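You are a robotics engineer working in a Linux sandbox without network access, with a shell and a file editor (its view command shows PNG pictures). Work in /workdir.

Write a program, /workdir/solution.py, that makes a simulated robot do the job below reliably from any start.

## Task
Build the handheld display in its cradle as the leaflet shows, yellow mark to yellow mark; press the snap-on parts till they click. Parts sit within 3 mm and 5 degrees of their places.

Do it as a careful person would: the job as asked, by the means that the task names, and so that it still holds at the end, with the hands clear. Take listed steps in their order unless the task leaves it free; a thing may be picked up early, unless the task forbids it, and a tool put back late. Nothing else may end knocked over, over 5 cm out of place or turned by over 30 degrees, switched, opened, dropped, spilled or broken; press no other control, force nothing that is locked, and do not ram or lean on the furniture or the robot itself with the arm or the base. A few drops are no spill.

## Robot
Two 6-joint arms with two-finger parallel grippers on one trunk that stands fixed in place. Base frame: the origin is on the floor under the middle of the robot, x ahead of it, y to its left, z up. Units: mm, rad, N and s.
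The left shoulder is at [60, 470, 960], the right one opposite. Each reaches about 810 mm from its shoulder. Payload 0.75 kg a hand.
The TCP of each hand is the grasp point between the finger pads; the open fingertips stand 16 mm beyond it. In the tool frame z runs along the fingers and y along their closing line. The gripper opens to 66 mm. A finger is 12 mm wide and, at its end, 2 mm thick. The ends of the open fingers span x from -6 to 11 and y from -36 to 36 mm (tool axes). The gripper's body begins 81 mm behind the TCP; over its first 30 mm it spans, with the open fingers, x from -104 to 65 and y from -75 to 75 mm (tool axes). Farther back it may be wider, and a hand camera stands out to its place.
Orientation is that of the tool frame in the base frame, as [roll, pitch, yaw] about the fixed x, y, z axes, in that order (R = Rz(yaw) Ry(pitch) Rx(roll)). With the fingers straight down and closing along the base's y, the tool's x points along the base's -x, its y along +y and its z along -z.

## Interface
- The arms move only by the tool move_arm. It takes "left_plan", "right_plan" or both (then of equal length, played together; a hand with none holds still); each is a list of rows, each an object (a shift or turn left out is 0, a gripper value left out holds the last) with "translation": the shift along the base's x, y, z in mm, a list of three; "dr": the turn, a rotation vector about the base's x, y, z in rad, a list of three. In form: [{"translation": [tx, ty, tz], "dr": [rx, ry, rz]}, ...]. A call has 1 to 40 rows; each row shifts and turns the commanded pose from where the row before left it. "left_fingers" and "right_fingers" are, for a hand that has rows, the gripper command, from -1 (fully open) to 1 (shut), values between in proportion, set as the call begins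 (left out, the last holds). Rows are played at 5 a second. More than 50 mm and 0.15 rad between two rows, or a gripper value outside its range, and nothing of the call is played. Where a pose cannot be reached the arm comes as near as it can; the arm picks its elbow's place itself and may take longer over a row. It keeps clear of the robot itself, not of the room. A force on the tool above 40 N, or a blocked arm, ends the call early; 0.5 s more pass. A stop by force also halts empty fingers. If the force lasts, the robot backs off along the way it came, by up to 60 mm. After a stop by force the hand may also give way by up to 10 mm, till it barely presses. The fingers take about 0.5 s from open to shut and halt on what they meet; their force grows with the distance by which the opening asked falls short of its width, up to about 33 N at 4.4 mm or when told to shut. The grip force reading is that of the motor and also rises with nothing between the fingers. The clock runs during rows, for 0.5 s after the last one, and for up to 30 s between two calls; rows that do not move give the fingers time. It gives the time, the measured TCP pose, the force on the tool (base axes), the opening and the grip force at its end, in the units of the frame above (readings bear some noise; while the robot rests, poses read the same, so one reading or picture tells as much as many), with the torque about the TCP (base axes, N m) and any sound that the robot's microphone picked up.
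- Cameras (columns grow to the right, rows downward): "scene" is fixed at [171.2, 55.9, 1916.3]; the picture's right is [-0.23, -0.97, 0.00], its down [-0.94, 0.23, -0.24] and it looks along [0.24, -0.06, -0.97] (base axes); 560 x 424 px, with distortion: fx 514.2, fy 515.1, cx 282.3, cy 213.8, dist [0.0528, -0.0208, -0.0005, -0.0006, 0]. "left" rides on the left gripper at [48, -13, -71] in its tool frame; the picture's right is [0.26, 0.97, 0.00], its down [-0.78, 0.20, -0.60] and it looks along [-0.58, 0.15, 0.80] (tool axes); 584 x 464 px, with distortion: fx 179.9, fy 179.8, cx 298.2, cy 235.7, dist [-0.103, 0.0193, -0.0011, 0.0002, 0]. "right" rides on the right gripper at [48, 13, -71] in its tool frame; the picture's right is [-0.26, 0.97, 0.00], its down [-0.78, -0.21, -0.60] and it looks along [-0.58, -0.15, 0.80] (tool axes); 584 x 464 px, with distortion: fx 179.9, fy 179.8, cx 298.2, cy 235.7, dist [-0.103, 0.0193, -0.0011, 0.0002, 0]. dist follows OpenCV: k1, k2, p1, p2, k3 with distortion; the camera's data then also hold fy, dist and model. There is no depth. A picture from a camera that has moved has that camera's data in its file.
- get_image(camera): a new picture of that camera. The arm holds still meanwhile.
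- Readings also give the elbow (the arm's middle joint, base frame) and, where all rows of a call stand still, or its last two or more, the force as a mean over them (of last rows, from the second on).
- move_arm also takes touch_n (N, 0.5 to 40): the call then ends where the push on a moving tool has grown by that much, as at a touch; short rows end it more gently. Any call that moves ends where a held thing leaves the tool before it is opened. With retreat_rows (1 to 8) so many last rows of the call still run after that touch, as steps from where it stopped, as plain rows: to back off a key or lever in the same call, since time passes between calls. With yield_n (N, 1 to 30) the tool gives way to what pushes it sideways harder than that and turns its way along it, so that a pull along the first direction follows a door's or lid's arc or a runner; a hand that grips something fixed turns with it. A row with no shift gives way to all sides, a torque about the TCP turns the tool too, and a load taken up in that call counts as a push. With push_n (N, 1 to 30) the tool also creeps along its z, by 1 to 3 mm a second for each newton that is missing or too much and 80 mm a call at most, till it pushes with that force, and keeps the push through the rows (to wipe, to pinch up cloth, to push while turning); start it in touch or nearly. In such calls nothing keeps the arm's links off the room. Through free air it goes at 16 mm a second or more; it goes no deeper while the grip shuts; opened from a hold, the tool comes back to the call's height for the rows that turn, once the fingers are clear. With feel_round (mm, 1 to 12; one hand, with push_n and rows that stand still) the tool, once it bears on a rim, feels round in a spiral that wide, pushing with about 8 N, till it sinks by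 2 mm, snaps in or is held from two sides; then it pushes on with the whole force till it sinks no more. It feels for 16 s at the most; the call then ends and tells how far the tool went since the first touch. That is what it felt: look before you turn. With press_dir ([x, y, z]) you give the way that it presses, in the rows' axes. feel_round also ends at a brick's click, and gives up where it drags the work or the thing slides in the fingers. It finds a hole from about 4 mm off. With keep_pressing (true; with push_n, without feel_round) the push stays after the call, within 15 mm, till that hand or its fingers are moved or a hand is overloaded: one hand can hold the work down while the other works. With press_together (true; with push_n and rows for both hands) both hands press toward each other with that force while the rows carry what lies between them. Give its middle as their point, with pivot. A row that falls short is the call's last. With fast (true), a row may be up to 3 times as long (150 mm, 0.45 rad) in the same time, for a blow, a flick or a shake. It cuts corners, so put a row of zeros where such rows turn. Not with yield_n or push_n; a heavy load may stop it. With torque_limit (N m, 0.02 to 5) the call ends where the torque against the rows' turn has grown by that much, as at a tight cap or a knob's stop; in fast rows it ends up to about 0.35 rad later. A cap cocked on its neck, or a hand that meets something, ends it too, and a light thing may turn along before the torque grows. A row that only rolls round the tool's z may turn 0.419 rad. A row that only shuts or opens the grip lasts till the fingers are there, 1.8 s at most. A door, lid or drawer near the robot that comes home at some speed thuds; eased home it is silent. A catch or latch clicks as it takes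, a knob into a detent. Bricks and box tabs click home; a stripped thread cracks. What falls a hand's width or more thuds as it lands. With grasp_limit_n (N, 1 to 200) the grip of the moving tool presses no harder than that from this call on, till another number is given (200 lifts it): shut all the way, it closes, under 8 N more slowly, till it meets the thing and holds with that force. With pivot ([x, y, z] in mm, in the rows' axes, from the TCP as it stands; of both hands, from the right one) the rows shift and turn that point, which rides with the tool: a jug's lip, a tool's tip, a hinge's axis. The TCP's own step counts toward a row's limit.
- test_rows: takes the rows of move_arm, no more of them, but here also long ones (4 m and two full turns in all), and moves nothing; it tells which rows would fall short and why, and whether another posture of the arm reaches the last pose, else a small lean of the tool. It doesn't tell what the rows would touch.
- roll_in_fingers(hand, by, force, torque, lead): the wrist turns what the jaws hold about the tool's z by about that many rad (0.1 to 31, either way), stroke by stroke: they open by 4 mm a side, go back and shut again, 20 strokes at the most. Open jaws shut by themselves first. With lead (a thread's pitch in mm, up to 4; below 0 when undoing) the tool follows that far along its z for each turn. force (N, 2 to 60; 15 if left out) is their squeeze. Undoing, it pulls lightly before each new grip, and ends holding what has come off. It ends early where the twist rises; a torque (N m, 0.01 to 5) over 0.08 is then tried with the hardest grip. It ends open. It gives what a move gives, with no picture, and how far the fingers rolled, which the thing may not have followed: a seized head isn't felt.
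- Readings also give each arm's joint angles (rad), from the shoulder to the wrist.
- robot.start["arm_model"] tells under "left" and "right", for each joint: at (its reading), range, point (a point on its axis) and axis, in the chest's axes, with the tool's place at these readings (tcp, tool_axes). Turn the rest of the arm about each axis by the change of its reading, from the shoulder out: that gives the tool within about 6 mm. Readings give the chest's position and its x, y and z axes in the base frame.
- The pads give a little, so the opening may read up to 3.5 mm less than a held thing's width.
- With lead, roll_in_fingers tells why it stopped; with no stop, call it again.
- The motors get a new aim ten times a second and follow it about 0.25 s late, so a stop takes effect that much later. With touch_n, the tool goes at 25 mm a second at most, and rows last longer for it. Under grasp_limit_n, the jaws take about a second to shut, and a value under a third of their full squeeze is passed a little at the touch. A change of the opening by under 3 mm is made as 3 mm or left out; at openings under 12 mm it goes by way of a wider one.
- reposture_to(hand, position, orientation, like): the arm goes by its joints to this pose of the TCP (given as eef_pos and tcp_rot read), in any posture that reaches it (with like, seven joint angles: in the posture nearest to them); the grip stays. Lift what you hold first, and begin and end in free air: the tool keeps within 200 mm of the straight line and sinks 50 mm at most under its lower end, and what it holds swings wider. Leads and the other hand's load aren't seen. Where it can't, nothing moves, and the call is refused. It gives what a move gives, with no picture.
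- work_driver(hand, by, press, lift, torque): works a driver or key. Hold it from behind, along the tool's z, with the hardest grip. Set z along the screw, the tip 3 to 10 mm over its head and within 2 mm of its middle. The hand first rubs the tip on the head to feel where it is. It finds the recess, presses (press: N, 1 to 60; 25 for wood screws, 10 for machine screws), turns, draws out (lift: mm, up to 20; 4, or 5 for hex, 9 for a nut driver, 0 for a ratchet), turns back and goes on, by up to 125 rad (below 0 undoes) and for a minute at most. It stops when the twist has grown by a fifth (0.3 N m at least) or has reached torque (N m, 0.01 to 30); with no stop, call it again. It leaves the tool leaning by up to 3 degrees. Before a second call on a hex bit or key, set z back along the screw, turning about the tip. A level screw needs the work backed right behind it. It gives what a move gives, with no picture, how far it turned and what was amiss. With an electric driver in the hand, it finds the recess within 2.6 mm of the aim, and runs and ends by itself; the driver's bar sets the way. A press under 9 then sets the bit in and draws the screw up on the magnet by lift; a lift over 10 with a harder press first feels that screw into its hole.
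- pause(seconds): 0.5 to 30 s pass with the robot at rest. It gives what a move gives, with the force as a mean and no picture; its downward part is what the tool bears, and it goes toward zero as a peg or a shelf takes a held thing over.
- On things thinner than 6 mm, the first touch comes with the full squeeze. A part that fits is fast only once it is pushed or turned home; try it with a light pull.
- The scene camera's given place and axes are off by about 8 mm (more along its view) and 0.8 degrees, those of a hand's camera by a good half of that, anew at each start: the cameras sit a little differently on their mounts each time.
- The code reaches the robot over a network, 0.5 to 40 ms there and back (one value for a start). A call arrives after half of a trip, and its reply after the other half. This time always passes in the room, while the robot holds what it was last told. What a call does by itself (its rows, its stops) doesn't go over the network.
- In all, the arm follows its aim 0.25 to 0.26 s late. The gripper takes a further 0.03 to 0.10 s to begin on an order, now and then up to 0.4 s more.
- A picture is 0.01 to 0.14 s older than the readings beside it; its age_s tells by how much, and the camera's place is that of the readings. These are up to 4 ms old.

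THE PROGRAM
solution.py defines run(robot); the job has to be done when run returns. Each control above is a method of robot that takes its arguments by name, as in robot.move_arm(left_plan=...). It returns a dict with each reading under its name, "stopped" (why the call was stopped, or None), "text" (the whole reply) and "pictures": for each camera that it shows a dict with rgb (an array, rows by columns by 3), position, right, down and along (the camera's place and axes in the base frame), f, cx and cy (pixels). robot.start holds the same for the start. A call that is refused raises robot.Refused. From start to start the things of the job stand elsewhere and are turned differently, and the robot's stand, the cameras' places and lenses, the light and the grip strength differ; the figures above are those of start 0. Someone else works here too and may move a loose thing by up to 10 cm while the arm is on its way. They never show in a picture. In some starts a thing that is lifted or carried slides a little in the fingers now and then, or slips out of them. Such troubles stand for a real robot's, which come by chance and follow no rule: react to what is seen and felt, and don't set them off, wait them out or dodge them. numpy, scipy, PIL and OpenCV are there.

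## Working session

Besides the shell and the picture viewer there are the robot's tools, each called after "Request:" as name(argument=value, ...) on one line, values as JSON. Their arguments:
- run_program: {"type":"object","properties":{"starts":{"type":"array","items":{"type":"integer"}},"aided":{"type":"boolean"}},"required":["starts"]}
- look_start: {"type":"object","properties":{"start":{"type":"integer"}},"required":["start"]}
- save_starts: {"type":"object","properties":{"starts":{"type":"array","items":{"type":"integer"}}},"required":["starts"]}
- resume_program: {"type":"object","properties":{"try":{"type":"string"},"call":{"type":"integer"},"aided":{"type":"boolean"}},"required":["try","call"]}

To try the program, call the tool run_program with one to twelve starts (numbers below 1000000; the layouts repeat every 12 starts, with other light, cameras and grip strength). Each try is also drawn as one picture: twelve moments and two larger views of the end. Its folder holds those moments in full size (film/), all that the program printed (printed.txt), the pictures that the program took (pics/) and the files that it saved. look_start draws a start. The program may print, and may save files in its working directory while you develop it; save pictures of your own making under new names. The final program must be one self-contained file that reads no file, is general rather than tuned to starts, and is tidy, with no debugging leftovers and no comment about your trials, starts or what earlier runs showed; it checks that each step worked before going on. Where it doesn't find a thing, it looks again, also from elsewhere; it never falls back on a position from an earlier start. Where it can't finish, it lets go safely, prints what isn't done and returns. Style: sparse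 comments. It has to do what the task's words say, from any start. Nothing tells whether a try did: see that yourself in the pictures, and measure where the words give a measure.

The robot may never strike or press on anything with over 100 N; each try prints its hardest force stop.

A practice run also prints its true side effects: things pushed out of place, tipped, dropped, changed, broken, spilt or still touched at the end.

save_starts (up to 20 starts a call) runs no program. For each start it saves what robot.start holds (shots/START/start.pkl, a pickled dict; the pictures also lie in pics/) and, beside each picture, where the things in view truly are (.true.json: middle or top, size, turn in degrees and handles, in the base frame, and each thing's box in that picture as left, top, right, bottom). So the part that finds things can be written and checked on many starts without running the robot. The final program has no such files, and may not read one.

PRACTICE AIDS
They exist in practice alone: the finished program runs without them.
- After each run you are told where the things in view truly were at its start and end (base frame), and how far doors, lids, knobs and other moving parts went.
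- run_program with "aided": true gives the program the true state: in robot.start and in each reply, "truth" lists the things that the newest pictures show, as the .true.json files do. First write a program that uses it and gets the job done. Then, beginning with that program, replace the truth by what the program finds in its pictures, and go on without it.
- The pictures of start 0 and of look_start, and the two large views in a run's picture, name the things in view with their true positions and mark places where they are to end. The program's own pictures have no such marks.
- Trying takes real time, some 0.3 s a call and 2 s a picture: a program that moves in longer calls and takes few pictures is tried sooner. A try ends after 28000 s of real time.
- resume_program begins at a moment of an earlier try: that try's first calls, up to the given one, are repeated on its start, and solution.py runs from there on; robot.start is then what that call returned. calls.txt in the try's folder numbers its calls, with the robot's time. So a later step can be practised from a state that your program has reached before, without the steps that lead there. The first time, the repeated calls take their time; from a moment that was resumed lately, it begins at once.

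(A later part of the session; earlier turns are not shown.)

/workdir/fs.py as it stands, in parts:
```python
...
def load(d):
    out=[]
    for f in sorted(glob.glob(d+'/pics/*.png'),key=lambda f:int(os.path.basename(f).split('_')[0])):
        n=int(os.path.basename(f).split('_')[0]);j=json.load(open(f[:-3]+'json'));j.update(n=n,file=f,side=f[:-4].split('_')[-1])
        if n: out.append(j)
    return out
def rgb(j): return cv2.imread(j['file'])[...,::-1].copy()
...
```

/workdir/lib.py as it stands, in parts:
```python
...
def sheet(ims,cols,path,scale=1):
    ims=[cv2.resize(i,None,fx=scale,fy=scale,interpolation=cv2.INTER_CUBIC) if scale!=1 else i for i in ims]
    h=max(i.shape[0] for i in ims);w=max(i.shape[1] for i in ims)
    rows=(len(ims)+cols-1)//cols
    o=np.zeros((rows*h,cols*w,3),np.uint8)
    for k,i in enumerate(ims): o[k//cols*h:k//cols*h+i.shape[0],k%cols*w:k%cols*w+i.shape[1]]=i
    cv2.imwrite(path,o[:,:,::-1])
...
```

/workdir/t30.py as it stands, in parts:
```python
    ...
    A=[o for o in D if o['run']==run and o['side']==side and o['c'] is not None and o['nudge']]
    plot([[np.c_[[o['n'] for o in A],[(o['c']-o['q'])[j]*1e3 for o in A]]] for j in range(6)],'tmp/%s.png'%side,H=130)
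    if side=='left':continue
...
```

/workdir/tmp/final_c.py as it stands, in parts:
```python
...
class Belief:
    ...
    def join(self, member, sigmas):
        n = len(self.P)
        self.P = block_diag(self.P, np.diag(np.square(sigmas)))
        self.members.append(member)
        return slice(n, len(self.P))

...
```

Request:
run_program(starts=[236,237,238,239,240,241,242,243,244,245,246,247])

```text
start 236: the program ran to its end; ended at 1554 s after 1066 calls; force stops 0; side effects: none; picture: runs/064_start236/film.png
truly, at the start (base frame, mm): back shell middle [326.0, -147.0, 752.0], turned -111.0 degrees; round speaker middle [508.0, -358.0, 745.0], turned -127.0 degrees; white spacer middle [624.0, -225.0, 752.0], turned -90.0 degrees; white spacer middle [624.0, -329.0, 752.0], turned -90.0 degrees; circuit board middle [470.0, 315.0, 771.0], turned -94.0 degrees; light guide middle [559.0, 347.0, 758.0], turned -99.0 degrees; diffuser middle [549.0, 256.0, 757.0], turned -96.0 degrees; black screen middle [539.0, 165.0, 758.0], turned -93.0 degrees; battery middle [341.0, -297.0, 745.0], turned -64.0 degrees; backlight frame middle [454.0, 171.0, 763.0], turned -96.0 degrees; steel bezel middle [633.0, 247.0, 756.0], turned -96.0 degrees; front cover middle [489.0, -227.0, 751.0], turned -111.0 degrees; red key cap middle [674.0, -225.0, 752.0], turned -90.0 degrees; yellow key cap middle [674.0, -277.0, 752.0], turned -90.0 degrees; green key cap middle [674.0, -329.0, 752.0], turned -90.0 degrees; black wheel cap middle [674.0, -381.0, 754.0], turned -90.0 degrees
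truly, at the end (base frame, mm): back shell middle [500.0, -9.0, 762.0], turned -90.0 degrees; circuit board middle [501.0, -9.0, 781.0], turned -90.0 degrees; black screen middle [501.0, 11.0, 779.0], turned -90.0 degrees; steel bezel middle [501.0, 11.0, 780.0], turned -89.0 degrees; front cover middle [500.0, -9.0, 775.0], turned -91.0 degrees; red key cap middle [517.0, -36.0, 793.0], turned -78.0 degrees; yellow key cap middle [501.0, -36.0, 793.0], turned -114.0 degrees; green key cap middle [485.0, -36.0, 794.0], turned -119.0 degrees; black wheel cap middle [501.0, -63.0, 795.0], turned -55.0 degrees; tare key middle [409.0, -852.0, 791.0], slid to -0.0 (shut 0.0, open 2.0); panel holder middle [549.0, 256.0, 748.0], turned -96.0 degrees; peg holder middle [643.0, -306.0, 745.0], turned -89.0 degrees; bench scale middle [335.0, -910.0, 778.0], turned 90.0 degrees
truly, parts that move: tare key slides from 0 (shut) to 2 (open) mm: -0 at the start, -0 to -0 on the way, -0 at the end

start 237: the program ran to its end; ended at 1591 s after 1066 calls; force stops 0; side effects: none; picture: runs/064_start237/film.png
truly, at the start (base frame, mm): back shell middle [425.0, -260.0, 752.0], turned -81.0 degrees; round speaker middle [477.0, -400.0, 745.0], turned -72.0 degrees; white spacer middle [657.0, -175.0, 752.0], turned -105.0 degrees; white spacer middle [644.0, -225.0, 752.0], turned -105.0 degrees; white spacer middle [630.0, -276.0, 752.0], turned -105.0 degrees; white spacer middle [617.0, -326.0, 752.0], turned -105.0 degrees; circuit board middle [390.0, 362.0, 771.0], turned -74.0 degrees; light guide middle [463.0, 423.0, 758.0], turned -79.0 degrees; diffuser middle [485.0, 334.0, 757.0], turned -76.0 degrees; black screen middle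 [506.0, 244.0, 758.0], turned -73.0 degrees; battery middle [399.0, -431.0, 745.0], turned -84.0 degrees; backlight frame middle [425.0, 221.0, 763.0], turned -76.0 degrees; steel bezel middle [567.0, 354.0, 756.0], turned -76.0 degrees; front cover middle [525.0, -249.0, 751.0], turned -80.0 degrees; red key cap middle [705.0, -188.0, 752.0], turned -105.0 degrees; yellow key cap middle [692.0, -238.0, 752.0], turned -105.0 degrees
truly, at the end (base frame, mm): back shell middle [500.0, -9.0, 762.0], turned -90.0 degrees; circuit board middle [501.0, -9.0, 781.0], turned -90.0 degrees; black screen middle [501.0, 12.0, 779.0], turned -89.0 degrees; steel bezel middle [501.0, 11.0, 780.0], turned -89.0 degrees; front cover middle [500.0, -9.0, 775.0], turned -90.0 degrees; red key cap middle [517.0, -36.0, 793.0], turned -89.0 degrees; yellow key cap middle [501.0, -36.0, 793.0], turned -135.0 degrees; green key cap middle [485.0, -36.0, 793.0], turned -137.0 degrees; black wheel cap middle [501.0, -63.0, 795.0], turned -76.0 degrees; panel holder middle [485.0, 334.0, 748.0], turned -76.0 degrees; tare key middle [409.0, -852.0, 791.0], slid to -0.0 (shut 0.0, open 2.0); bench scale middle [335.0, -910.0, 778.0], turned 90.0 degrees; peg holder middle [657.0, -257.0, 745.0], turned -105.0 degrees
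truly, parts that move: tare key slides from 0 (shut) to 2 (open) mm: -0 at the start, -0 to -0 on the way, -0 at the end

start 238: the program ran to its end; ended at 1636 s after 1145 calls; force stops 0; side effects: none; picture: runs/064_start238/film.png
truly, at the start (base frame, mm): back shell middle [367.0, -185.0, 752.0], turned -56.0 degrees; round speaker middle [494.0, -400.0, 745.0], turned -90.0 degrees; white spacer middle [627.0, -227.0, 752.0], turned -92.0 degrees; white spacer middle [625.0, -279.0, 752.0], turned -92.0 degrees; white spacer middle [623.0, -331.0, 752.0], turned -92.0 degrees; white spacer middle [621.0, -383.0, 752.0], turned -92.0 degrees; circuit board middle [463.0, 367.0, 771.0], turned -101.0 degrees; light guide middle [555.0, 389.0, 758.0], turned -106.0 degrees; diffuser middle [535.0, 299.0, 757.0], turned -103.0 degrees; black screen middle [514.0, 210.0, 758.0], turned -100.0 degrees; battery middle [407.0, -392.0, 745.0], turned -117.0 degrees; backlight frame middle [430.0, 226.0, 763.0], turned -103.0 degrees; steel bezel middle [617.0, 280.0, 756.0], turned -103.0 degrees; front cover middle [534.0, -234.0, 751.0], turned -104.0 degrees; red key cap middle [677.0, -229.0, 752.0], turned -92.0 degrees; yellow key cap middle [675.0, -281.0, 752.0], turned -92.0 degrees
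truly, at the end (base frame, mm): back shell middle [500.0, -10.0, 762.0], turned -90.0 degrees; circuit board middle [500.0, -11.0, 781.0], turned -90.0 degrees; black screen middle [500.0, 9.0, 779.0], turned -90.0 degrees; steel bezel middle [500.0, 9.0, 780.0], turned -90.0 degrees; front cover middle [500.0, -10.0, 775.0], turned -91.0 degrees; red key cap middle [516.0, -38.0, 793.0], turned -78.0 degrees; yellow key cap middle [500.0, -38.0, 793.0], turned -122.0 degrees; green key cap middle [484.0, -37.0, 794.0], turned -120.0 degrees; black wheel cap middle [500.0, -65.0, 795.0], turned -69.0 degrees; panel holder middle [535.0, 299.0, 748.0], turned -103.0 degrees; tare key middle [409.0, -852.0, 791.0], slid to -0.0 (shut 0.0, open 2.0); peg holder middle [649.0, -305.0, 745.0], turned -92.0 degrees; bench scale middle [335.0, -910.0, 778.0], turned 90.0 degrees
truly, parts that move: tare key slides from 0 (shut) to 2 (open) mm: -0 at the start, -0 to -0 on the way, -0 at the end

start 239: the program ran to its end; ended at 1567 s after 1071 calls; force stops 0; side effects: none; picture: runs/064_start239/film.png
truly, at the start (base frame, mm): back shell middle [355.0, -150.0, 752.0], turned -124.0 degrees; round speaker middle [424.0, -415.0, 745.0], turned -124.0 degrees; white spacer middle [606.0, -249.0, 752.0], turned -89.0 degrees; white spacer middle [607.0, -301.0, 752.0], turned -89.0 degrees; white spacer middle [608.0, -353.0, 752.0], turned -89.0 degrees; white spacer middle [609.0, -405.0, 752.0], turned -89.0 degrees; circuit board middle [470.0, 326.0, 771.0], turned -86.0 degrees; light guide middle [554.0, 370.0, 758.0], turned -91.0 degrees; diffuser middle [557.0, 278.0, 757.0], turned -88.0 degrees; black screen middle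 [560.0, 186.0, 758.0], turned -85.0 degrees; battery middle [324.0, -403.0, 745.0], turned -81.0 degrees; backlight frame middle [475.0, 181.0, 763.0], turned -88.0 degrees; steel bezel middle [642.0, 281.0, 756.0], turned -88.0 degrees; front cover middle [500.0, -218.0, 751.0], turned -81.0 degrees; red key cap middle [656.0, -248.0, 752.0], turned -89.0 degrees; yellow key cap middle [657.0, -300.0, 752.0], turned -89.0 degrees
truly, at the end (base frame, mm): back shell middle [501.0, -9.0, 762.0], turned -90.0 degrees; circuit board middle [501.0, -9.0, 781.0], turned -90.0 degrees; black screen middle [501.0, 11.0, 779.0], turned -90.0 degrees; steel bezel middle [501.0, 11.0, 780.0], turned -90.0 degrees; front cover middle [501.0, -9.0, 775.0], turned -91.0 degrees; red key cap middle [517.0, -35.0, 793.0], turned -69.0 degrees; yellow key cap middle [501.0, -36.0, 793.0], turned -119.0 degrees; green key cap middle [485.0, -36.0, 793.0], turned -117.0 degrees; black wheel cap middle [501.0, -63.0, 795.0], turned -39.0 degrees; panel holder middle [557.0, 278.0, 748.0], turned -88.0 degrees; peg holder middle [629.0, -327.0, 745.0], turned -88.0 degrees; tare key middle [409.0, -852.0, 791.0], slid to -0.0 (shut 0.0, open 2.0); bench scale middle [335.0, -910.0, 778.0], turned 90.0 degrees
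truly, parts that move: tare key slides from 0 (shut) to 2 (open) mm: -0 at the start, -0 to -0 on the way, -0 at the end

start 240: the program ran to its end; ended at 1706 s after 1107 calls; force stops 0; side effects: none; picture: runs/064_start240/film.png
truly, at the start (base frame, mm): back shell middle [356.0, -126.0, 752.0], turned -111.0 degrees; round speaker middle [441.0, -402.0, 745.0], turned -122.0 degrees; white spacer middle [631.0, -244.0, 752.0], turned -87.0 degrees; white spacer middle [634.0, -296.0, 752.0], turned -87.0 degrees; white spacer middle [636.0, -348.0, 752.0], turned -87.0 degrees; white spacer middle [639.0, -400.0, 752.0], turned -87.0 degrees; circuit board middle [342.0, 342.0, 771.0], turned -100.0 degrees; light guide middle [434.0, 365.0, 758.0], turned -105.0 degrees; diffuser middle [414.0, 275.0, 757.0], turned -102.0 degrees; black screen middle [395.0, 185.0, 758.0], turned -99.0 degrees; battery middle [372.0, -347.0, 745.0], turned -84.0 degrees; backlight frame middle [311.0, 200.0, 763.0], turned -102.0 degrees; steel bezel middle [497.0, 257.0, 756.0], turned -102.0 degrees; front cover middle [475.0, -222.0, 751.0], turned -102.0 degrees; red key cap middle [681.0, -241.0, 752.0], turned -87.0 degrees; yellow key cap middle [684.0, -293.0, 752.0], turned -87.0 degrees
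truly, at the end (base frame, mm): back shell middle [500.0, -9.0, 762.0], turned -90.0 degrees; circuit board middle [500.0, -10.0, 781.0], turned -90.0 degrees; black screen middle [501.0, 10.0, 779.0], turned -90.0 degrees; steel bezel middle [500.0, 10.0, 780.0], turned -89.0 degrees; front cover middle [500.0, -9.0, 775.0], turned -90.0 degrees; panel holder middle [417.0, 275.0, 748.0], turned -102.0 degrees; tare key middle [409.0, -852.0, 791.0], slid to -0.0 (shut 0.0, open 2.0); peg holder middle [656.0, -320.0, 745.0], turned -88.0 degrees; bench scale middle [335.0, -910.0, 778.0], turned 90.0 degrees
truly, parts that move: tare key slides from 0 (shut) to 2 (open) mm: -0 at the start, -0 to -0 on the way, -0 at the end

start 241: the program ran to its end; ended at 1720 s after 1160 calls; force stops 0; side effects: none; picture: runs/064_start241/film.png
truly, at the start (base frame, mm): back shell middle [367.0, -188.0, 752.0], turned -75.0 degrees; round speaker middle [514.0, -385.0, 745.0], turned -105.0 degrees; white spacer middle [628.0, -217.0, 752.0], turned -86.0 degrees; white spacer middle [631.0, -269.0, 752.0], turned -86.0 degrees; white spacer middle [634.0, -320.0, 752.0], turned -86.0 degrees; white spacer middle [637.0, -372.0, 752.0], turned -86.0 degrees; circuit board middle [401.0, 339.0, 771.0], turned -74.0 degrees; light guide middle [474.0, 400.0, 758.0], turned -79.0 degrees; diffuser middle [496.0, 311.0, 757.0], turned -76.0 degrees; black screen middle [518.0, 221.0, 758.0], turned -73.0 degrees; battery middle [462.0, -358.0, 745.0], turned -94.0 degrees; backlight frame middle [436.0, 198.0, 763.0], turned -76.0 degrees; steel bezel middle [578.0, 331.0, 756.0], turned -76.0 degrees; front cover middle [525.0, -208.0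, 751.0], turned -97.0 degrees; red key cap middle [677.0, -213.0, 752.0], turned -86.0 degrees; yellow key cap middle [681.0, -265.0, 752.0], turned -86.0 degrees
truly, at the end (base frame, mm): back shell middle [500.0, -9.0, 762.0], turned -90.0 degrees; circuit board middle [501.0, -9.0, 781.0], turned -90.0 degrees; black screen middle [501.0, 11.0, 779.0], turned -90.0 degrees; steel bezel middle [501.0, 11.0, 780.0], turned -90.0 degrees; front cover middle [500.0, -9.0, 775.0], turned -90.0 degrees; green key cap middle [485.0, -36.0, 793.0], turned -114.0 degrees; black wheel cap middle [501.0, -63.0, 795.0], turned -54.0 degrees; panel holder middle [496.0, 311.0, 748.0], turned -76.0 degrees; tare key middle [409.0, -852.0, 791.0], slid to -0.0 (shut 0.0, open 2.0); peg holder middle [657.0, -294.0, 745.0], turned -85.0 degrees; bench scale middle [335.0, -910.0, 778.0], turned 90.0 degrees
truly, parts that move: tare key slides from 0 (shut) to 2 (open) mm: -0 at the start, -0 to -0 on the way, -0 at the end

start 242: the program ran to its end; ended at 1618 s after 1079 calls; force stops 0; side effects: none; picture: runs/064_start242/film.png
truly, at the start (base frame, mm): back shell middle [398.0, -261.0, 752.0], turned -73.0 degrees; round speaker middle [557.0, -339.0, 745.0], turned -88.0 degrees; white spacer middle [611.0, -258.0, 752.0], turned -87.0 degrees; white spacer middle [614.0, -310.0, 752.0], turned -87.0 degrees; white spacer middle [616.0, -361.0, 752.0], turned -87.0 degrees; white spacer middle [619.0, -413.0, 752.0], turned -87.0 degrees; circuit board middle [398.0, 345.0, 771.0], turned -71.0 degrees; light guide middle [468.0, 410.0, 758.0], turned -76.0 degrees; diffuser middle [494.0, 321.0, 757.0], turned -73.0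 degrees; black screen middle [520.0, 233.0, 758.0], turned -70.0 degrees; battery middle [456.0, -430.0, 745.0], turned -109.0 degrees; backlight frame middle [439.0, 206.0, 763.0], turned -73.0 degrees; steel bezel middle [575.0, 346.0, 756.0], turned -73.0 degrees; front cover middle [517.0, -217.0, 751.0], turned -70.0 degrees; red key cap middle [661.0, -255.0, 752.0], turned -87.0 degrees; yellow key cap middle [664.0, -307.0, 752.0], turned -87.0 degrees
truly, at the end (base frame, mm): back shell middle [500.0, -9.0, 762.0], turned -90.0 degrees; circuit board middle [501.0, -9.0, 781.0], turned -90.0 degrees; black screen middle [501.0, 11.0, 779.0], turned -91.0 degrees; steel bezel middle [501.0, 11.0, 780.0], turned -91.0 degrees; front cover middle [500.0, -9.0, 775.0], turned -91.0 degrees; red key cap middle [517.0, -37.0, 793.0], turned -71.0 degrees; yellow key cap middle [501.0, -36.0, 793.0], turned -117.0 degrees; green key cap middle [485.0, -36.0, 793.0], turned -117.0 degrees; black wheel cap middle [501.0, -63.0, 795.0], turned -44.0 degrees; panel holder middle [494.0, 321.0, 748.0], turned -73.0 degrees; tare key middle [409.0, -852.0, 791.0], slid to -0.0 (shut 0.0, open 2.0); peg holder middle [641.0, -336.0, 745.0], turned -88.0 degrees; bench scale middle [335.0, -910.0, 778.0], turned 90.0 degrees
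truly, parts that move: tare key slides from 0 (shut) to 2 (open) mm: -0 at the start, -0 to -0 on the way, -0 at the end

start 243: the program ran to its end; ended at 1635 s after 1097 calls; force stops 0; side effects: none; picture: runs/064_start243/film.png
truly, at the start (base frame, mm): back shell middle [368.0, -240.0, 752.0], turned -99.0 degrees; round speaker middle [489.0, -441.0, 745.0], turned -77.0 degrees; white spacer middle [614.0, -240.0, 752.0], turned -89.0 degrees; white spacer middle [615.0, -292.0, 752.0], turned -89.0 degrees; white spacer middle [616.0, -344.0, 752.0], turned -89.0 degrees; white spacer middle [617.0, -396.0, 752.0], turned -89.0 degrees; circuit board middle [440.0, 408.0, 771.0], turned -109.0 degrees; light guide middle [534.0, 417.0, 758.0], turned -114.0 degrees; diffuser middle [502.0, 331.0, 757.0], turned -111.0 degrees; black screen middle [470.0, 245.0, 758.0], turned -108.0 degrees; battery middle [378.0, -370.0, 745.0], turned -73.0 degrees; backlight frame middle [389.0, 272.0, 763.0], turned -111.0 degrees; steel bezel middle [582.0, 301.0, 756.0], turned -111.0 degrees; front cover middle [519.0, -223.0, 751.0], turned -104.0 degrees; red key cap middle [664.0, -239.0, 752.0], turned -89.0 degrees; yellow key cap middle [665.0, -291.0, 752.0], turned -89.0 degrees
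truly, at the end (base frame, mm): back shell middle [500.0, -9.0, 762.0], turned -90.0 degrees; circuit board middle [501.0, -9.0, 781.0], turned -90.0 degrees; black screen middle [501.0, 11.0, 779.0], turned -90.0 degrees; steel bezel middle [501.0, 11.0, 780.0], turned -90.0 degrees; front cover middle [500.0, -9.0, 775.0], turned -91.0 degrees; red key cap middle [516.0, -36.0, 793.0], turned -75.0 degrees; yellow key cap middle [500.0, -36.0, 793.0], turned -119.0 degrees; green key cap middle [484.0, -36.0, 793.0], turned -124.0 degrees; black wheel cap middle [500.0, -63.0, 795.0], turned -46.0 degrees; panel holder middle [502.0, 331.0, 748.0], turned -111.0 degrees; tare key middle [409.0, -852.0, 791.0], slid to -0.0 (shut 0.0, open 2.0); peg holder middle [638.0, -318.0, 745.0], turned -89.0 degrees; bench scale middle [335.0, -910.0, 778.0], turned 90.0 degrees
truly, parts that move: tare key slides from 0 (shut) to 2 (open) mm: -0 at the start, -0 to -0 on the way, -0 at the end

start 244: the program ran to its end; ended at 1591 s after 1071 calls; force stops 0; side effects: none; picture: runs/064_start244/film.png
truly, at the start (base frame, mm): back shell middle [411.0, -209.0, 752.0], turned -76.0 degrees; round speaker middle [517.0, -355.0, 745.0], turned -91.0 degrees; white spacer middle [612.0, -278.0, 752.0], turned -90.0 degrees; white spacer middle [612.0, -330.0, 752.0], turned -90.0 degrees; white spacer middle [612.0, -382.0, 752.0], turned -90.0 degrees; circuit board middle [474.0, 340.0, 771.0], turned -86.0 degrees; light guide middle [558.0, 385.0, 758.0], turned -91.0 degrees; diffuser middle [561.0, 293.0, 757.0], turned -88.0 degrees; black screen middle [564.0, 201.0, 758.0], turned -85.0 degrees; battery middle [383.0,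 -392.0, 745.0], turned -115.0 degrees; backlight frame middle [479.0, 195.0, 763.0], turned -88.0 degrees; steel bezel middle [646.0, 295.0, 756.0], turned -88.0 degrees; front cover middle [543.0, -231.0, 751.0], turned -90.0 degrees; red key cap middle [662.0, -226.0, 752.0], turned -90.0 degrees; yellow key cap middle [662.0, -278.0, 752.0], turned -90.0 degrees; green key cap middle [662.0, -330.0, 752.0], turned -90.0 degrees
truly, at the end (base frame, mm): back shell middle [500.0, -9.0, 762.0], turned -90.0 degrees; circuit board middle [501.0, -9.0, 781.0], turned -90.0 degrees; black screen middle [501.0, 11.0, 779.0], turned -90.0 degrees; steel bezel middle [501.0, 11.0, 780.0], turned -90.0 degrees; front cover middle [500.0, -9.0, 775.0], turned -90.0 degrees; red key cap middle [517.0, -36.0, 793.0], turned -74.0 degrees; yellow key cap middle [501.0, -36.0, 793.0], turned -107.0 degrees; green key cap middle [485.0, -36.0, 793.0], turned -90.0 degrees; black wheel cap middle [501.0, -63.0, 795.0], turned -59.0 degrees; panel holder middle [561.0, 293.0, 748.0], turned -88.0 degrees; tare key middle [409.0, -852.0, 791.0], slid to -0.0 (shut 0.0, open 2.0); peg holder middle [633.0, -304.0, 745.0], turned -89.0 degrees; bench scale middle [335.0, -910.0, 778.0], turned 90.0 degrees
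truly, parts that move: tare key slides from 0 (shut) to 2 (open) mm: -0 at the start, -0 to -0 on the way, -0 at the end

start 245: the program ran to its end; ended at 1629 s after 1120 calls; force stops 0; side effects: none; picture: runs/064_start245/film.png
truly, at the start (base frame, mm): back shell middle [442.0, -231.0, 752.0], turned -78.0 degrees; round speaker middle [434.0, -431.0, 745.0], turned -93.0 degrees; white spacer middle [614.0, -255.0, 752.0], turned -74.0 degrees; circuit board middle [351.0, 302.0, 771.0], turned -88.0 degrees; light guide middle [436.0, 343.0, 758.0], turned -93.0 degrees; diffuser middle [435.0, 251.0, 757.0], turned -90.0 degrees; black screen middle [435.0, 159.0, 758.0], turned -87.0 degrees; battery middle [329.0, -398.0, 745.0], turned -119.0 degrees; backlight frame middle [350.0, 157.0, 763.0], turned -90.0 degrees; steel bezel middle [520.0, 250.0, 756.0], turned -90.0 degrees; front cover middle [535.0, -235.0, 751.0], turned -88.0 degrees; red key cap middle [662.0, -241.0, 752.0], turned -74.0 degrees; black wheel cap middle [705.0, -391.0, 754.0], turned -74.0 degrees; tare key middle [409.0, -852.0, 791.0], slid to -0.0 (shut 0.0, open 2.0); bench scale middle [335.0, -910.0, 778.0], turned 90.0 degrees; finished display module middle [650.0, -897.0, 969.0], turned -99.0 degrees
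truly, at the end (base frame, mm): back shell middle [500.0, -9.0, 762.0], turned -90.0 degrees; circuit board middle [501.0, -9.0, 781.0], turned -90.0 degrees; black screen middle [501.0, 11.0, 779.0], turned -90.0 degrees; steel bezel middle [501.0, 11.0, 780.0], turned -90.0 degrees; front cover middle [500.0, -9.0, 775.0], turned -90.0 degrees; panel holder middle [435.0, 251.0, 748.0], turned -90.0 degrees; tare key middle [409.0, -852.0, 791.0], slid to -0.0 (shut 0.0, open 2.0); peg holder middle [658.0, -324.0, 745.0], turned -74.0 degrees; bench scale middle [335.0, -910.0, 778.0], turned 90.0 degrees
truly, parts that move: tare key slides from 0 (shut) to 2 (open) mm: -0 at the start, -0 to -0 on the way, -0 at the end

start 246: the program ran to its end; ended at 1628 s after 1099 calls; force stops 0; side effects: none; picture: runs/064_start246/film.png
truly, at the start (base frame, mm): back shell middle [423.0, -239.0, 752.0], turned -105.0 degrees; round speaker middle [503.0, -395.0, 745.0], turned -77.0 degrees; white spacer middle [619.0, -227.0, 752.0], turned -88.0 degrees; white spacer middle [621.0, -279.0, 752.0], turned -88.0 degrees; white spacer middle [622.0, -331.0, 752.0], turned -88.0 degrees; circuit board middle [432.0, 340.0, 771.0], turned -65.0 degrees; light guide middle [494.0, 413.0, 758.0], turned -70.0 degrees; diffuser middle [530.0, 328.0, 757.0], turned -67.0 degrees; black screen middle [567.0, 244.0, 758.0], turned -64.0 degrees; battery middle [444.0, -396.0, 745.0], turned -76.0 degrees; backlight frame middle [490.0, 207.0, 763.0], turned -67.0 degrees; steel bezel middle [608.0, 362.0, 756.0], turned -67.0 degrees; front cover middle [525.0, -284.0, 751.0], turned -94.0 degrees; red key cap middle [669.0, -226.0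, 752.0], turned -88.0 degrees; yellow key cap middle [671.0, -278.0, 752.0], turned -88.0 degrees; green key cap middle [672.0, -330.0, 752.0], turned -88.0 degrees
truly, at the end (base frame, mm): back shell middle [500.0, -9.0, 762.0], turned -90.0 degrees; circuit board middle [501.0, -9.0, 781.0], turned -90.0 degrees; black screen middle [501.0, 11.0, 779.0], turned -91.0 degrees; steel bezel middle [501.0, 11.0, 780.0], turned -91.0 degrees; front cover middle [500.0, -9.0, 775.0], turned -90.0 degrees; red key cap middle [517.0, -36.0, 793.0], turned -74.0 degrees; yellow key cap middle [501.0, -36.0, 793.0], turned -107.0 degrees; green key cap middle [485.0, -36.0, 793.0], turned -119.0 degrees; black wheel cap middle [501.0, -63.0, 795.0], turned -54.0 degrees; panel holder middle [530.0, 328.0, 748.0], turned -67.0 degrees; tare key middle [409.0, -852.0, 791.0], slid to -0.0 (shut 0.0, open 2.0); peg holder middle [644.0, -304.0, 745.0], turned -89.0 degrees; bench scale middle [335.0, -910.0, 778.0], turned 90.0 degrees
truly, parts that move: tare key slides from 0 (shut) to 2 (open) mm: -0 at the start, -0 to -0 on the way, -0 at the end

start 247: the program ran to its end; ended at 1571 s after 1070 calls; force stops 0; side effects: none; picture: runs/064_start247/film.png
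truly, at the start (base frame, mm): back shell middle [341.0, -216.0, 752.0], turned -102.0 degrees; round speaker middle [490.0, -365.0, 745.0], turned -57.0 degrees; white spacer middle [616.0, -226.0, 752.0], turned -93.0 degrees; white spacer middle [613.0, -278.0, 752.0], turned -93.0 degrees; white spacer middle [610.0, -330.0, 752.0], turned -93.0 degrees; white spacer middle [608.0, -382.0, 752.0], turned -93.0 degrees; circuit board middle [453.0, 327.0, 771.0], turned -87.0 degrees; light guide middle [537.0, 370.0, 758.0], turned -92.0 degrees; diffuser middle [538.0, 278.0, 757.0], turned -89.0 degrees; black screen middle [539.0, 186.0, 758.0], turned -86.0 degrees; battery middle [405.0, -356.0, 745.0], turned -64.0 degrees; backlight frame middle [454.0, 182.0, 763.0], turned -89.0 degrees; steel bezel middle [623.0, 279.0, 756.0], turned -89.0 degrees; front cover middle [520.0, -218.0, 751.0], turned -96.0 degrees; red key cap middle [665.0, -228.0, 752.0], turned -93.0 degrees; yellow key cap middle [663.0, -280.0, 752.0], turned -93.0 degrees
truly, at the end (base frame, mm): back shell middle [500.0, -9.0, 762.0], turned -90.0 degrees; circuit board middle [501.0, -9.0, 781.0], turned -90.0 degrees; black screen middle [501.0, 12.0, 779.0], turned -90.0 degrees; steel bezel middle [501.0, 11.0, 780.0], turned -90.0 degrees; front cover middle [500.0, -9.0, 775.0], turned -91.0 degrees; red key cap middle [517.0, -36.0, 793.0], turned -80.0 degrees; yellow key cap middle [501.0, -36.0, 793.0], turned -127.0 degrees; green key cap middle [485.0, -36.0, 793.0], turned -125.0 degrees; black wheel cap middle [501.0, -63.0, 795.0], turned -48.0 degrees; panel holder middle [538.0, 278.0, 748.0], turned -89.0 degrees; tare key middle [409.0, -852.0, 791.0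], slid to -0.0 (shut 0.0, open 2.0); peg holder middle [638.0, -305.0, 745.0], turned -93.0 degrees; bench scale middle [335.0, -910.0, 778.0], turned 90.0 degrees
truly, parts that move: tare key slides from 0 (shut) to 2 (open) mm: -0 at the start, -0 to -0 on the way, -0 at the end
```

```bash
cd /workdir; for d in runs/064_*; do echo "$d printed: $(wc -c < $d/printed.txt) pics: $(ls $d/pics/*.png | wc -l) $(ls $d | tr '\n' ' ')"; done; cat fs.py; ls runs/064_start236/pics | head -5; cat runs/064_start236/pics/$(ls runs/064_start236/pics | grep json | tail -1) | head -c 900; ls runs/064_start236/film
```

```text
runs/064_start236 printed: 0 pics: 142 calls.txt film film.png pics printed.txt solution.py 
runs/064_start237 printed: 0 pics: 146 calls.txt film film.png pics printed.txt solution.py 
runs/064_start238 printed: 0 pics: 152 calls.txt film film.png pics printed.txt solution.py 
runs/064_start239 printed: 0 pics: 145 calls.txt film film.png pics printed.txt solution.py 
runs/064_start240 printed: 0 pics: 158 calls.txt film film.png pics printed.txt solution.py 
runs/064_start241 printed: 0 pics: 161 calls.txt film film.png pics printed.txt solution.py 
runs/064_start242 printed: 0 pics: 150 calls.txt film film.png pics printed.txt solution.py 
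runs/064_start243 printed: 0 pics: 149 calls.txt film film.png pics printed.txt solution.py 
runs/064_start244 printed: 0 pics: 143 calls.txt film film.png pics printed.txt solution.py 
runs/064_start245 printed: 0 pics: 149 calls.txt film film.png pics printed.txt solution.py 
runs/064_start246 printed: 0 pics: 146 calls.txt film film.png pics printed.txt solution.py 
runs/064_start247 printed: 0 pics: 146 calls.txt film film.png pics printed.txt solution.py 
# fs.py RUN_start from to [step] : contact sheet of a clean run's pictures
import sys,glob,json,os,cv2,numpy as np
from lib import sheet
def load(d):
    out=[]
    for f in sorted(glob.glob(d+'/pics/*.png'),key=lambda f:int(os.path.basename(f).split('_')[0])):
        n=int(os.path.basename(f).split('_')[0]);j=json.load(open(f[:-3]+'json'));j.update(n=n,file=f,side=f[:-4].split('_')[-1])
        if n: out.append(j)
    return out
def rgb(j): return cv2.imread(j['file'])[...,::-1].copy()
if __name__=='__main__':
    d=glob.glob('runs/'+sys.argv[1]+'*')[0];a,b=map(int,sys.argv[2:4]);st=int(sys.argv[4]) if len(sys.argv)>4 else 1
    ims=[]
    for j in [j for j in load(d) if a<=j['n']<=b][::st][:30]:
        im=cv2.resize(rgb(j)[:380,40:540],None,fx=.55,fy=.55,interpolation=cv2.INTER_AREA);cv2.putText(im,'%d %s'%(j['n'],j['side'][0]),(3,16),0,.55,(255,255,0),2);ims.append(im)
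    sheet(ims,6,'tmp/a.png')
000_left.json
000_left.png
000_right.json
000_right.png
000_scene.json
{"position": [502.8, -40.9, 921.2], "right": [0.0353, -0.9904, -0.1334], "down": [-0.9905, -0.0524, 0.1275], "along": [-0.1333, 0.1277, -0.9828], "f": 179.9, "cx": 298.2, "cy": 235.7, "fy": 179.8, "dist": [-0.103, 0.0193, -0.0011, 0.0002, 0], "model": "radial", "age_s": 0.045}00_0s.png
01_50s.png
02_117s.png
03_209s.png
04_307s.png
05_386s.png
06_529s.png
07_652s.png
08_892s.png
09_1222s.png
10_1355s.png
11_1554s.png
```

```bash
cd /workdir && cat > vs.py <<'EOF'
import sys,glob,cv2,numpy as np
from fs import load,rgb
from lib import sheet
def near(j): return np.hypot(j['position'][0]-500,j['position'][1]+15)<85
def overlooks(d):
    P=load(d);return P,[j for i,j in enumerate(P) if near(j) and (i==len(P)-1 or not near(P[i+1])) and j['along'][2]<-0.9]
def top(j,z=775,s=2.4):
    xs,ys=np.meshgrid(np.arange(85,-85,-1/s),np.arange(55,-55,-1/s))
    pts=np.stack([500+ys,-10+xs,np.full_like(xs,z)],-1).reshape(-1,3)-j['position']
    R=np.array([j['right'],j['down'],j['along']]);c=pts@R.T
    K=np.array([[j['f'],0,j['cx']],[0,j['fy'],j['cy']],[0,0,1.]])
    uv=cv2.projectPoints(c,np.zeros(3),np.zeros(3),K,np.array(j['dist']))[0].reshape(*xs.shape,2).astype('f4')
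    return cv2.remap(rgb(j),uv[...,0],uv[...,1],cv2.INTER_CUBIC)
if __name__=='__main__':
    for d in sorted(glob.glob('runs/'+sys.argv[1]+'*')):
        P,O=overlooks(d);print(d[-3:],len(O),' '.join('%d%s'%(j['n'],j['side'][0]) for j in O))
EOF
python3 vs.py 064
```

```text
236 19 21l 116r 184r 241r 291r 336r 381r 426r 465l 535l 606l 675l 751l 810l 879r 939r 1011r 1053r 1116r
237 21 11l 21l 118r 187r 244r 288r 334r 380r 426r 453l 482l 543l 612l 683l 750l 805l 869r 928r 988r 1056r 1117r
238 23 21l 58r 114r 189r 246r 290r 319r 358r 404r 450r 492l 558l 640l 707l 772l 828l 860r 918r 976r 1042r 1108r 1137r 1196r
239 20 21l 116r 187r 249r 295r 338r 365r 402r 450r 490l 556l 631l 698l 763l 817l 887r 949r 989r 1051r 1121r
240 19 21l 114r 186r 245r 288r 333r 379r 432r 469l 616l 678l 744l 806l 864l 926r 983r 1038r 1097r 1159r
241 22 23l 104r 140r 223r 283r 329r 375r 421r 475r 512l 574l 642l 713l 810l 835l 853l 901l 971r 1030r 1088r 1144r 1211r
242 20 21l 137r 204r 258r 284r 317r 362r 408r 451r 492l 568l 640l 707l 774l 833l 896r 949r 1010r 1067r 1129r
243 21 21l 118r 186r 242r 268r 302r 347r 393r 435r 462l 497l 560l 644l 711l 778l 836l 904r 963r 1024r 1084r 1147r
244 19 23l 114r 190r 244r 287r 334r 380r 425r 468l 528l 594l 669l 737l 797l 863r 923r 984r 1047r 1121r
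245 20 103r 131r 201r 259r 304r 347r 391r 434r 470l 535l 560l 638l 708l 777l 832l 894r 964r 1029r 1103r 1171r
246 21 11l 21l 116r 181r 237r 286r 328r 372r 415r 455l 520l 595l 622l 713l 789l 845l 909r 963r 1024r 1087r 1150r
247 21 21l 58r 115r 180r 242r 287r 341r 386r 430r 471l 532l 604l 676l 741l 801l 867r 922r 978r 1008r 1058r 1120r
```

```bash
cd /workdir && cat > vs2.py <<'EOF'
from vs import *
import sys
ds=sorted(glob.glob('runs/'+sys.argv[1]+'*'))
for name,part in (('a',ds[:6]),('b',ds[6:])):
    ims=[]
    for d in part:
        P,O=overlooks(d);O=[j for j in O if j['n']>100]
        L=[j for j in O if j['side']=='left'];R=[j for j in O if j['side']=='right' and j['n']<L[0]['n']]
        G=[j for i,j in enumerate(L) if i==len(L)-1 or L[i+1]['n']-j['n']>45]
        for j,z in ((R[-1],762),(G[-4],777),(G[-3],778),(G[-2],779),(O[-1],790)):
            im=top(j,z,2.3);cv2.putText(im,'%s:%d'%(d[-3:],j['n']),(3,16),0,.55,(255,255,0),2);ims.append(im)
    sheet(ims,5,'tmp/%s.png'%name)
EOF
python3 vs2.py 064
```

```text
(no output)
```

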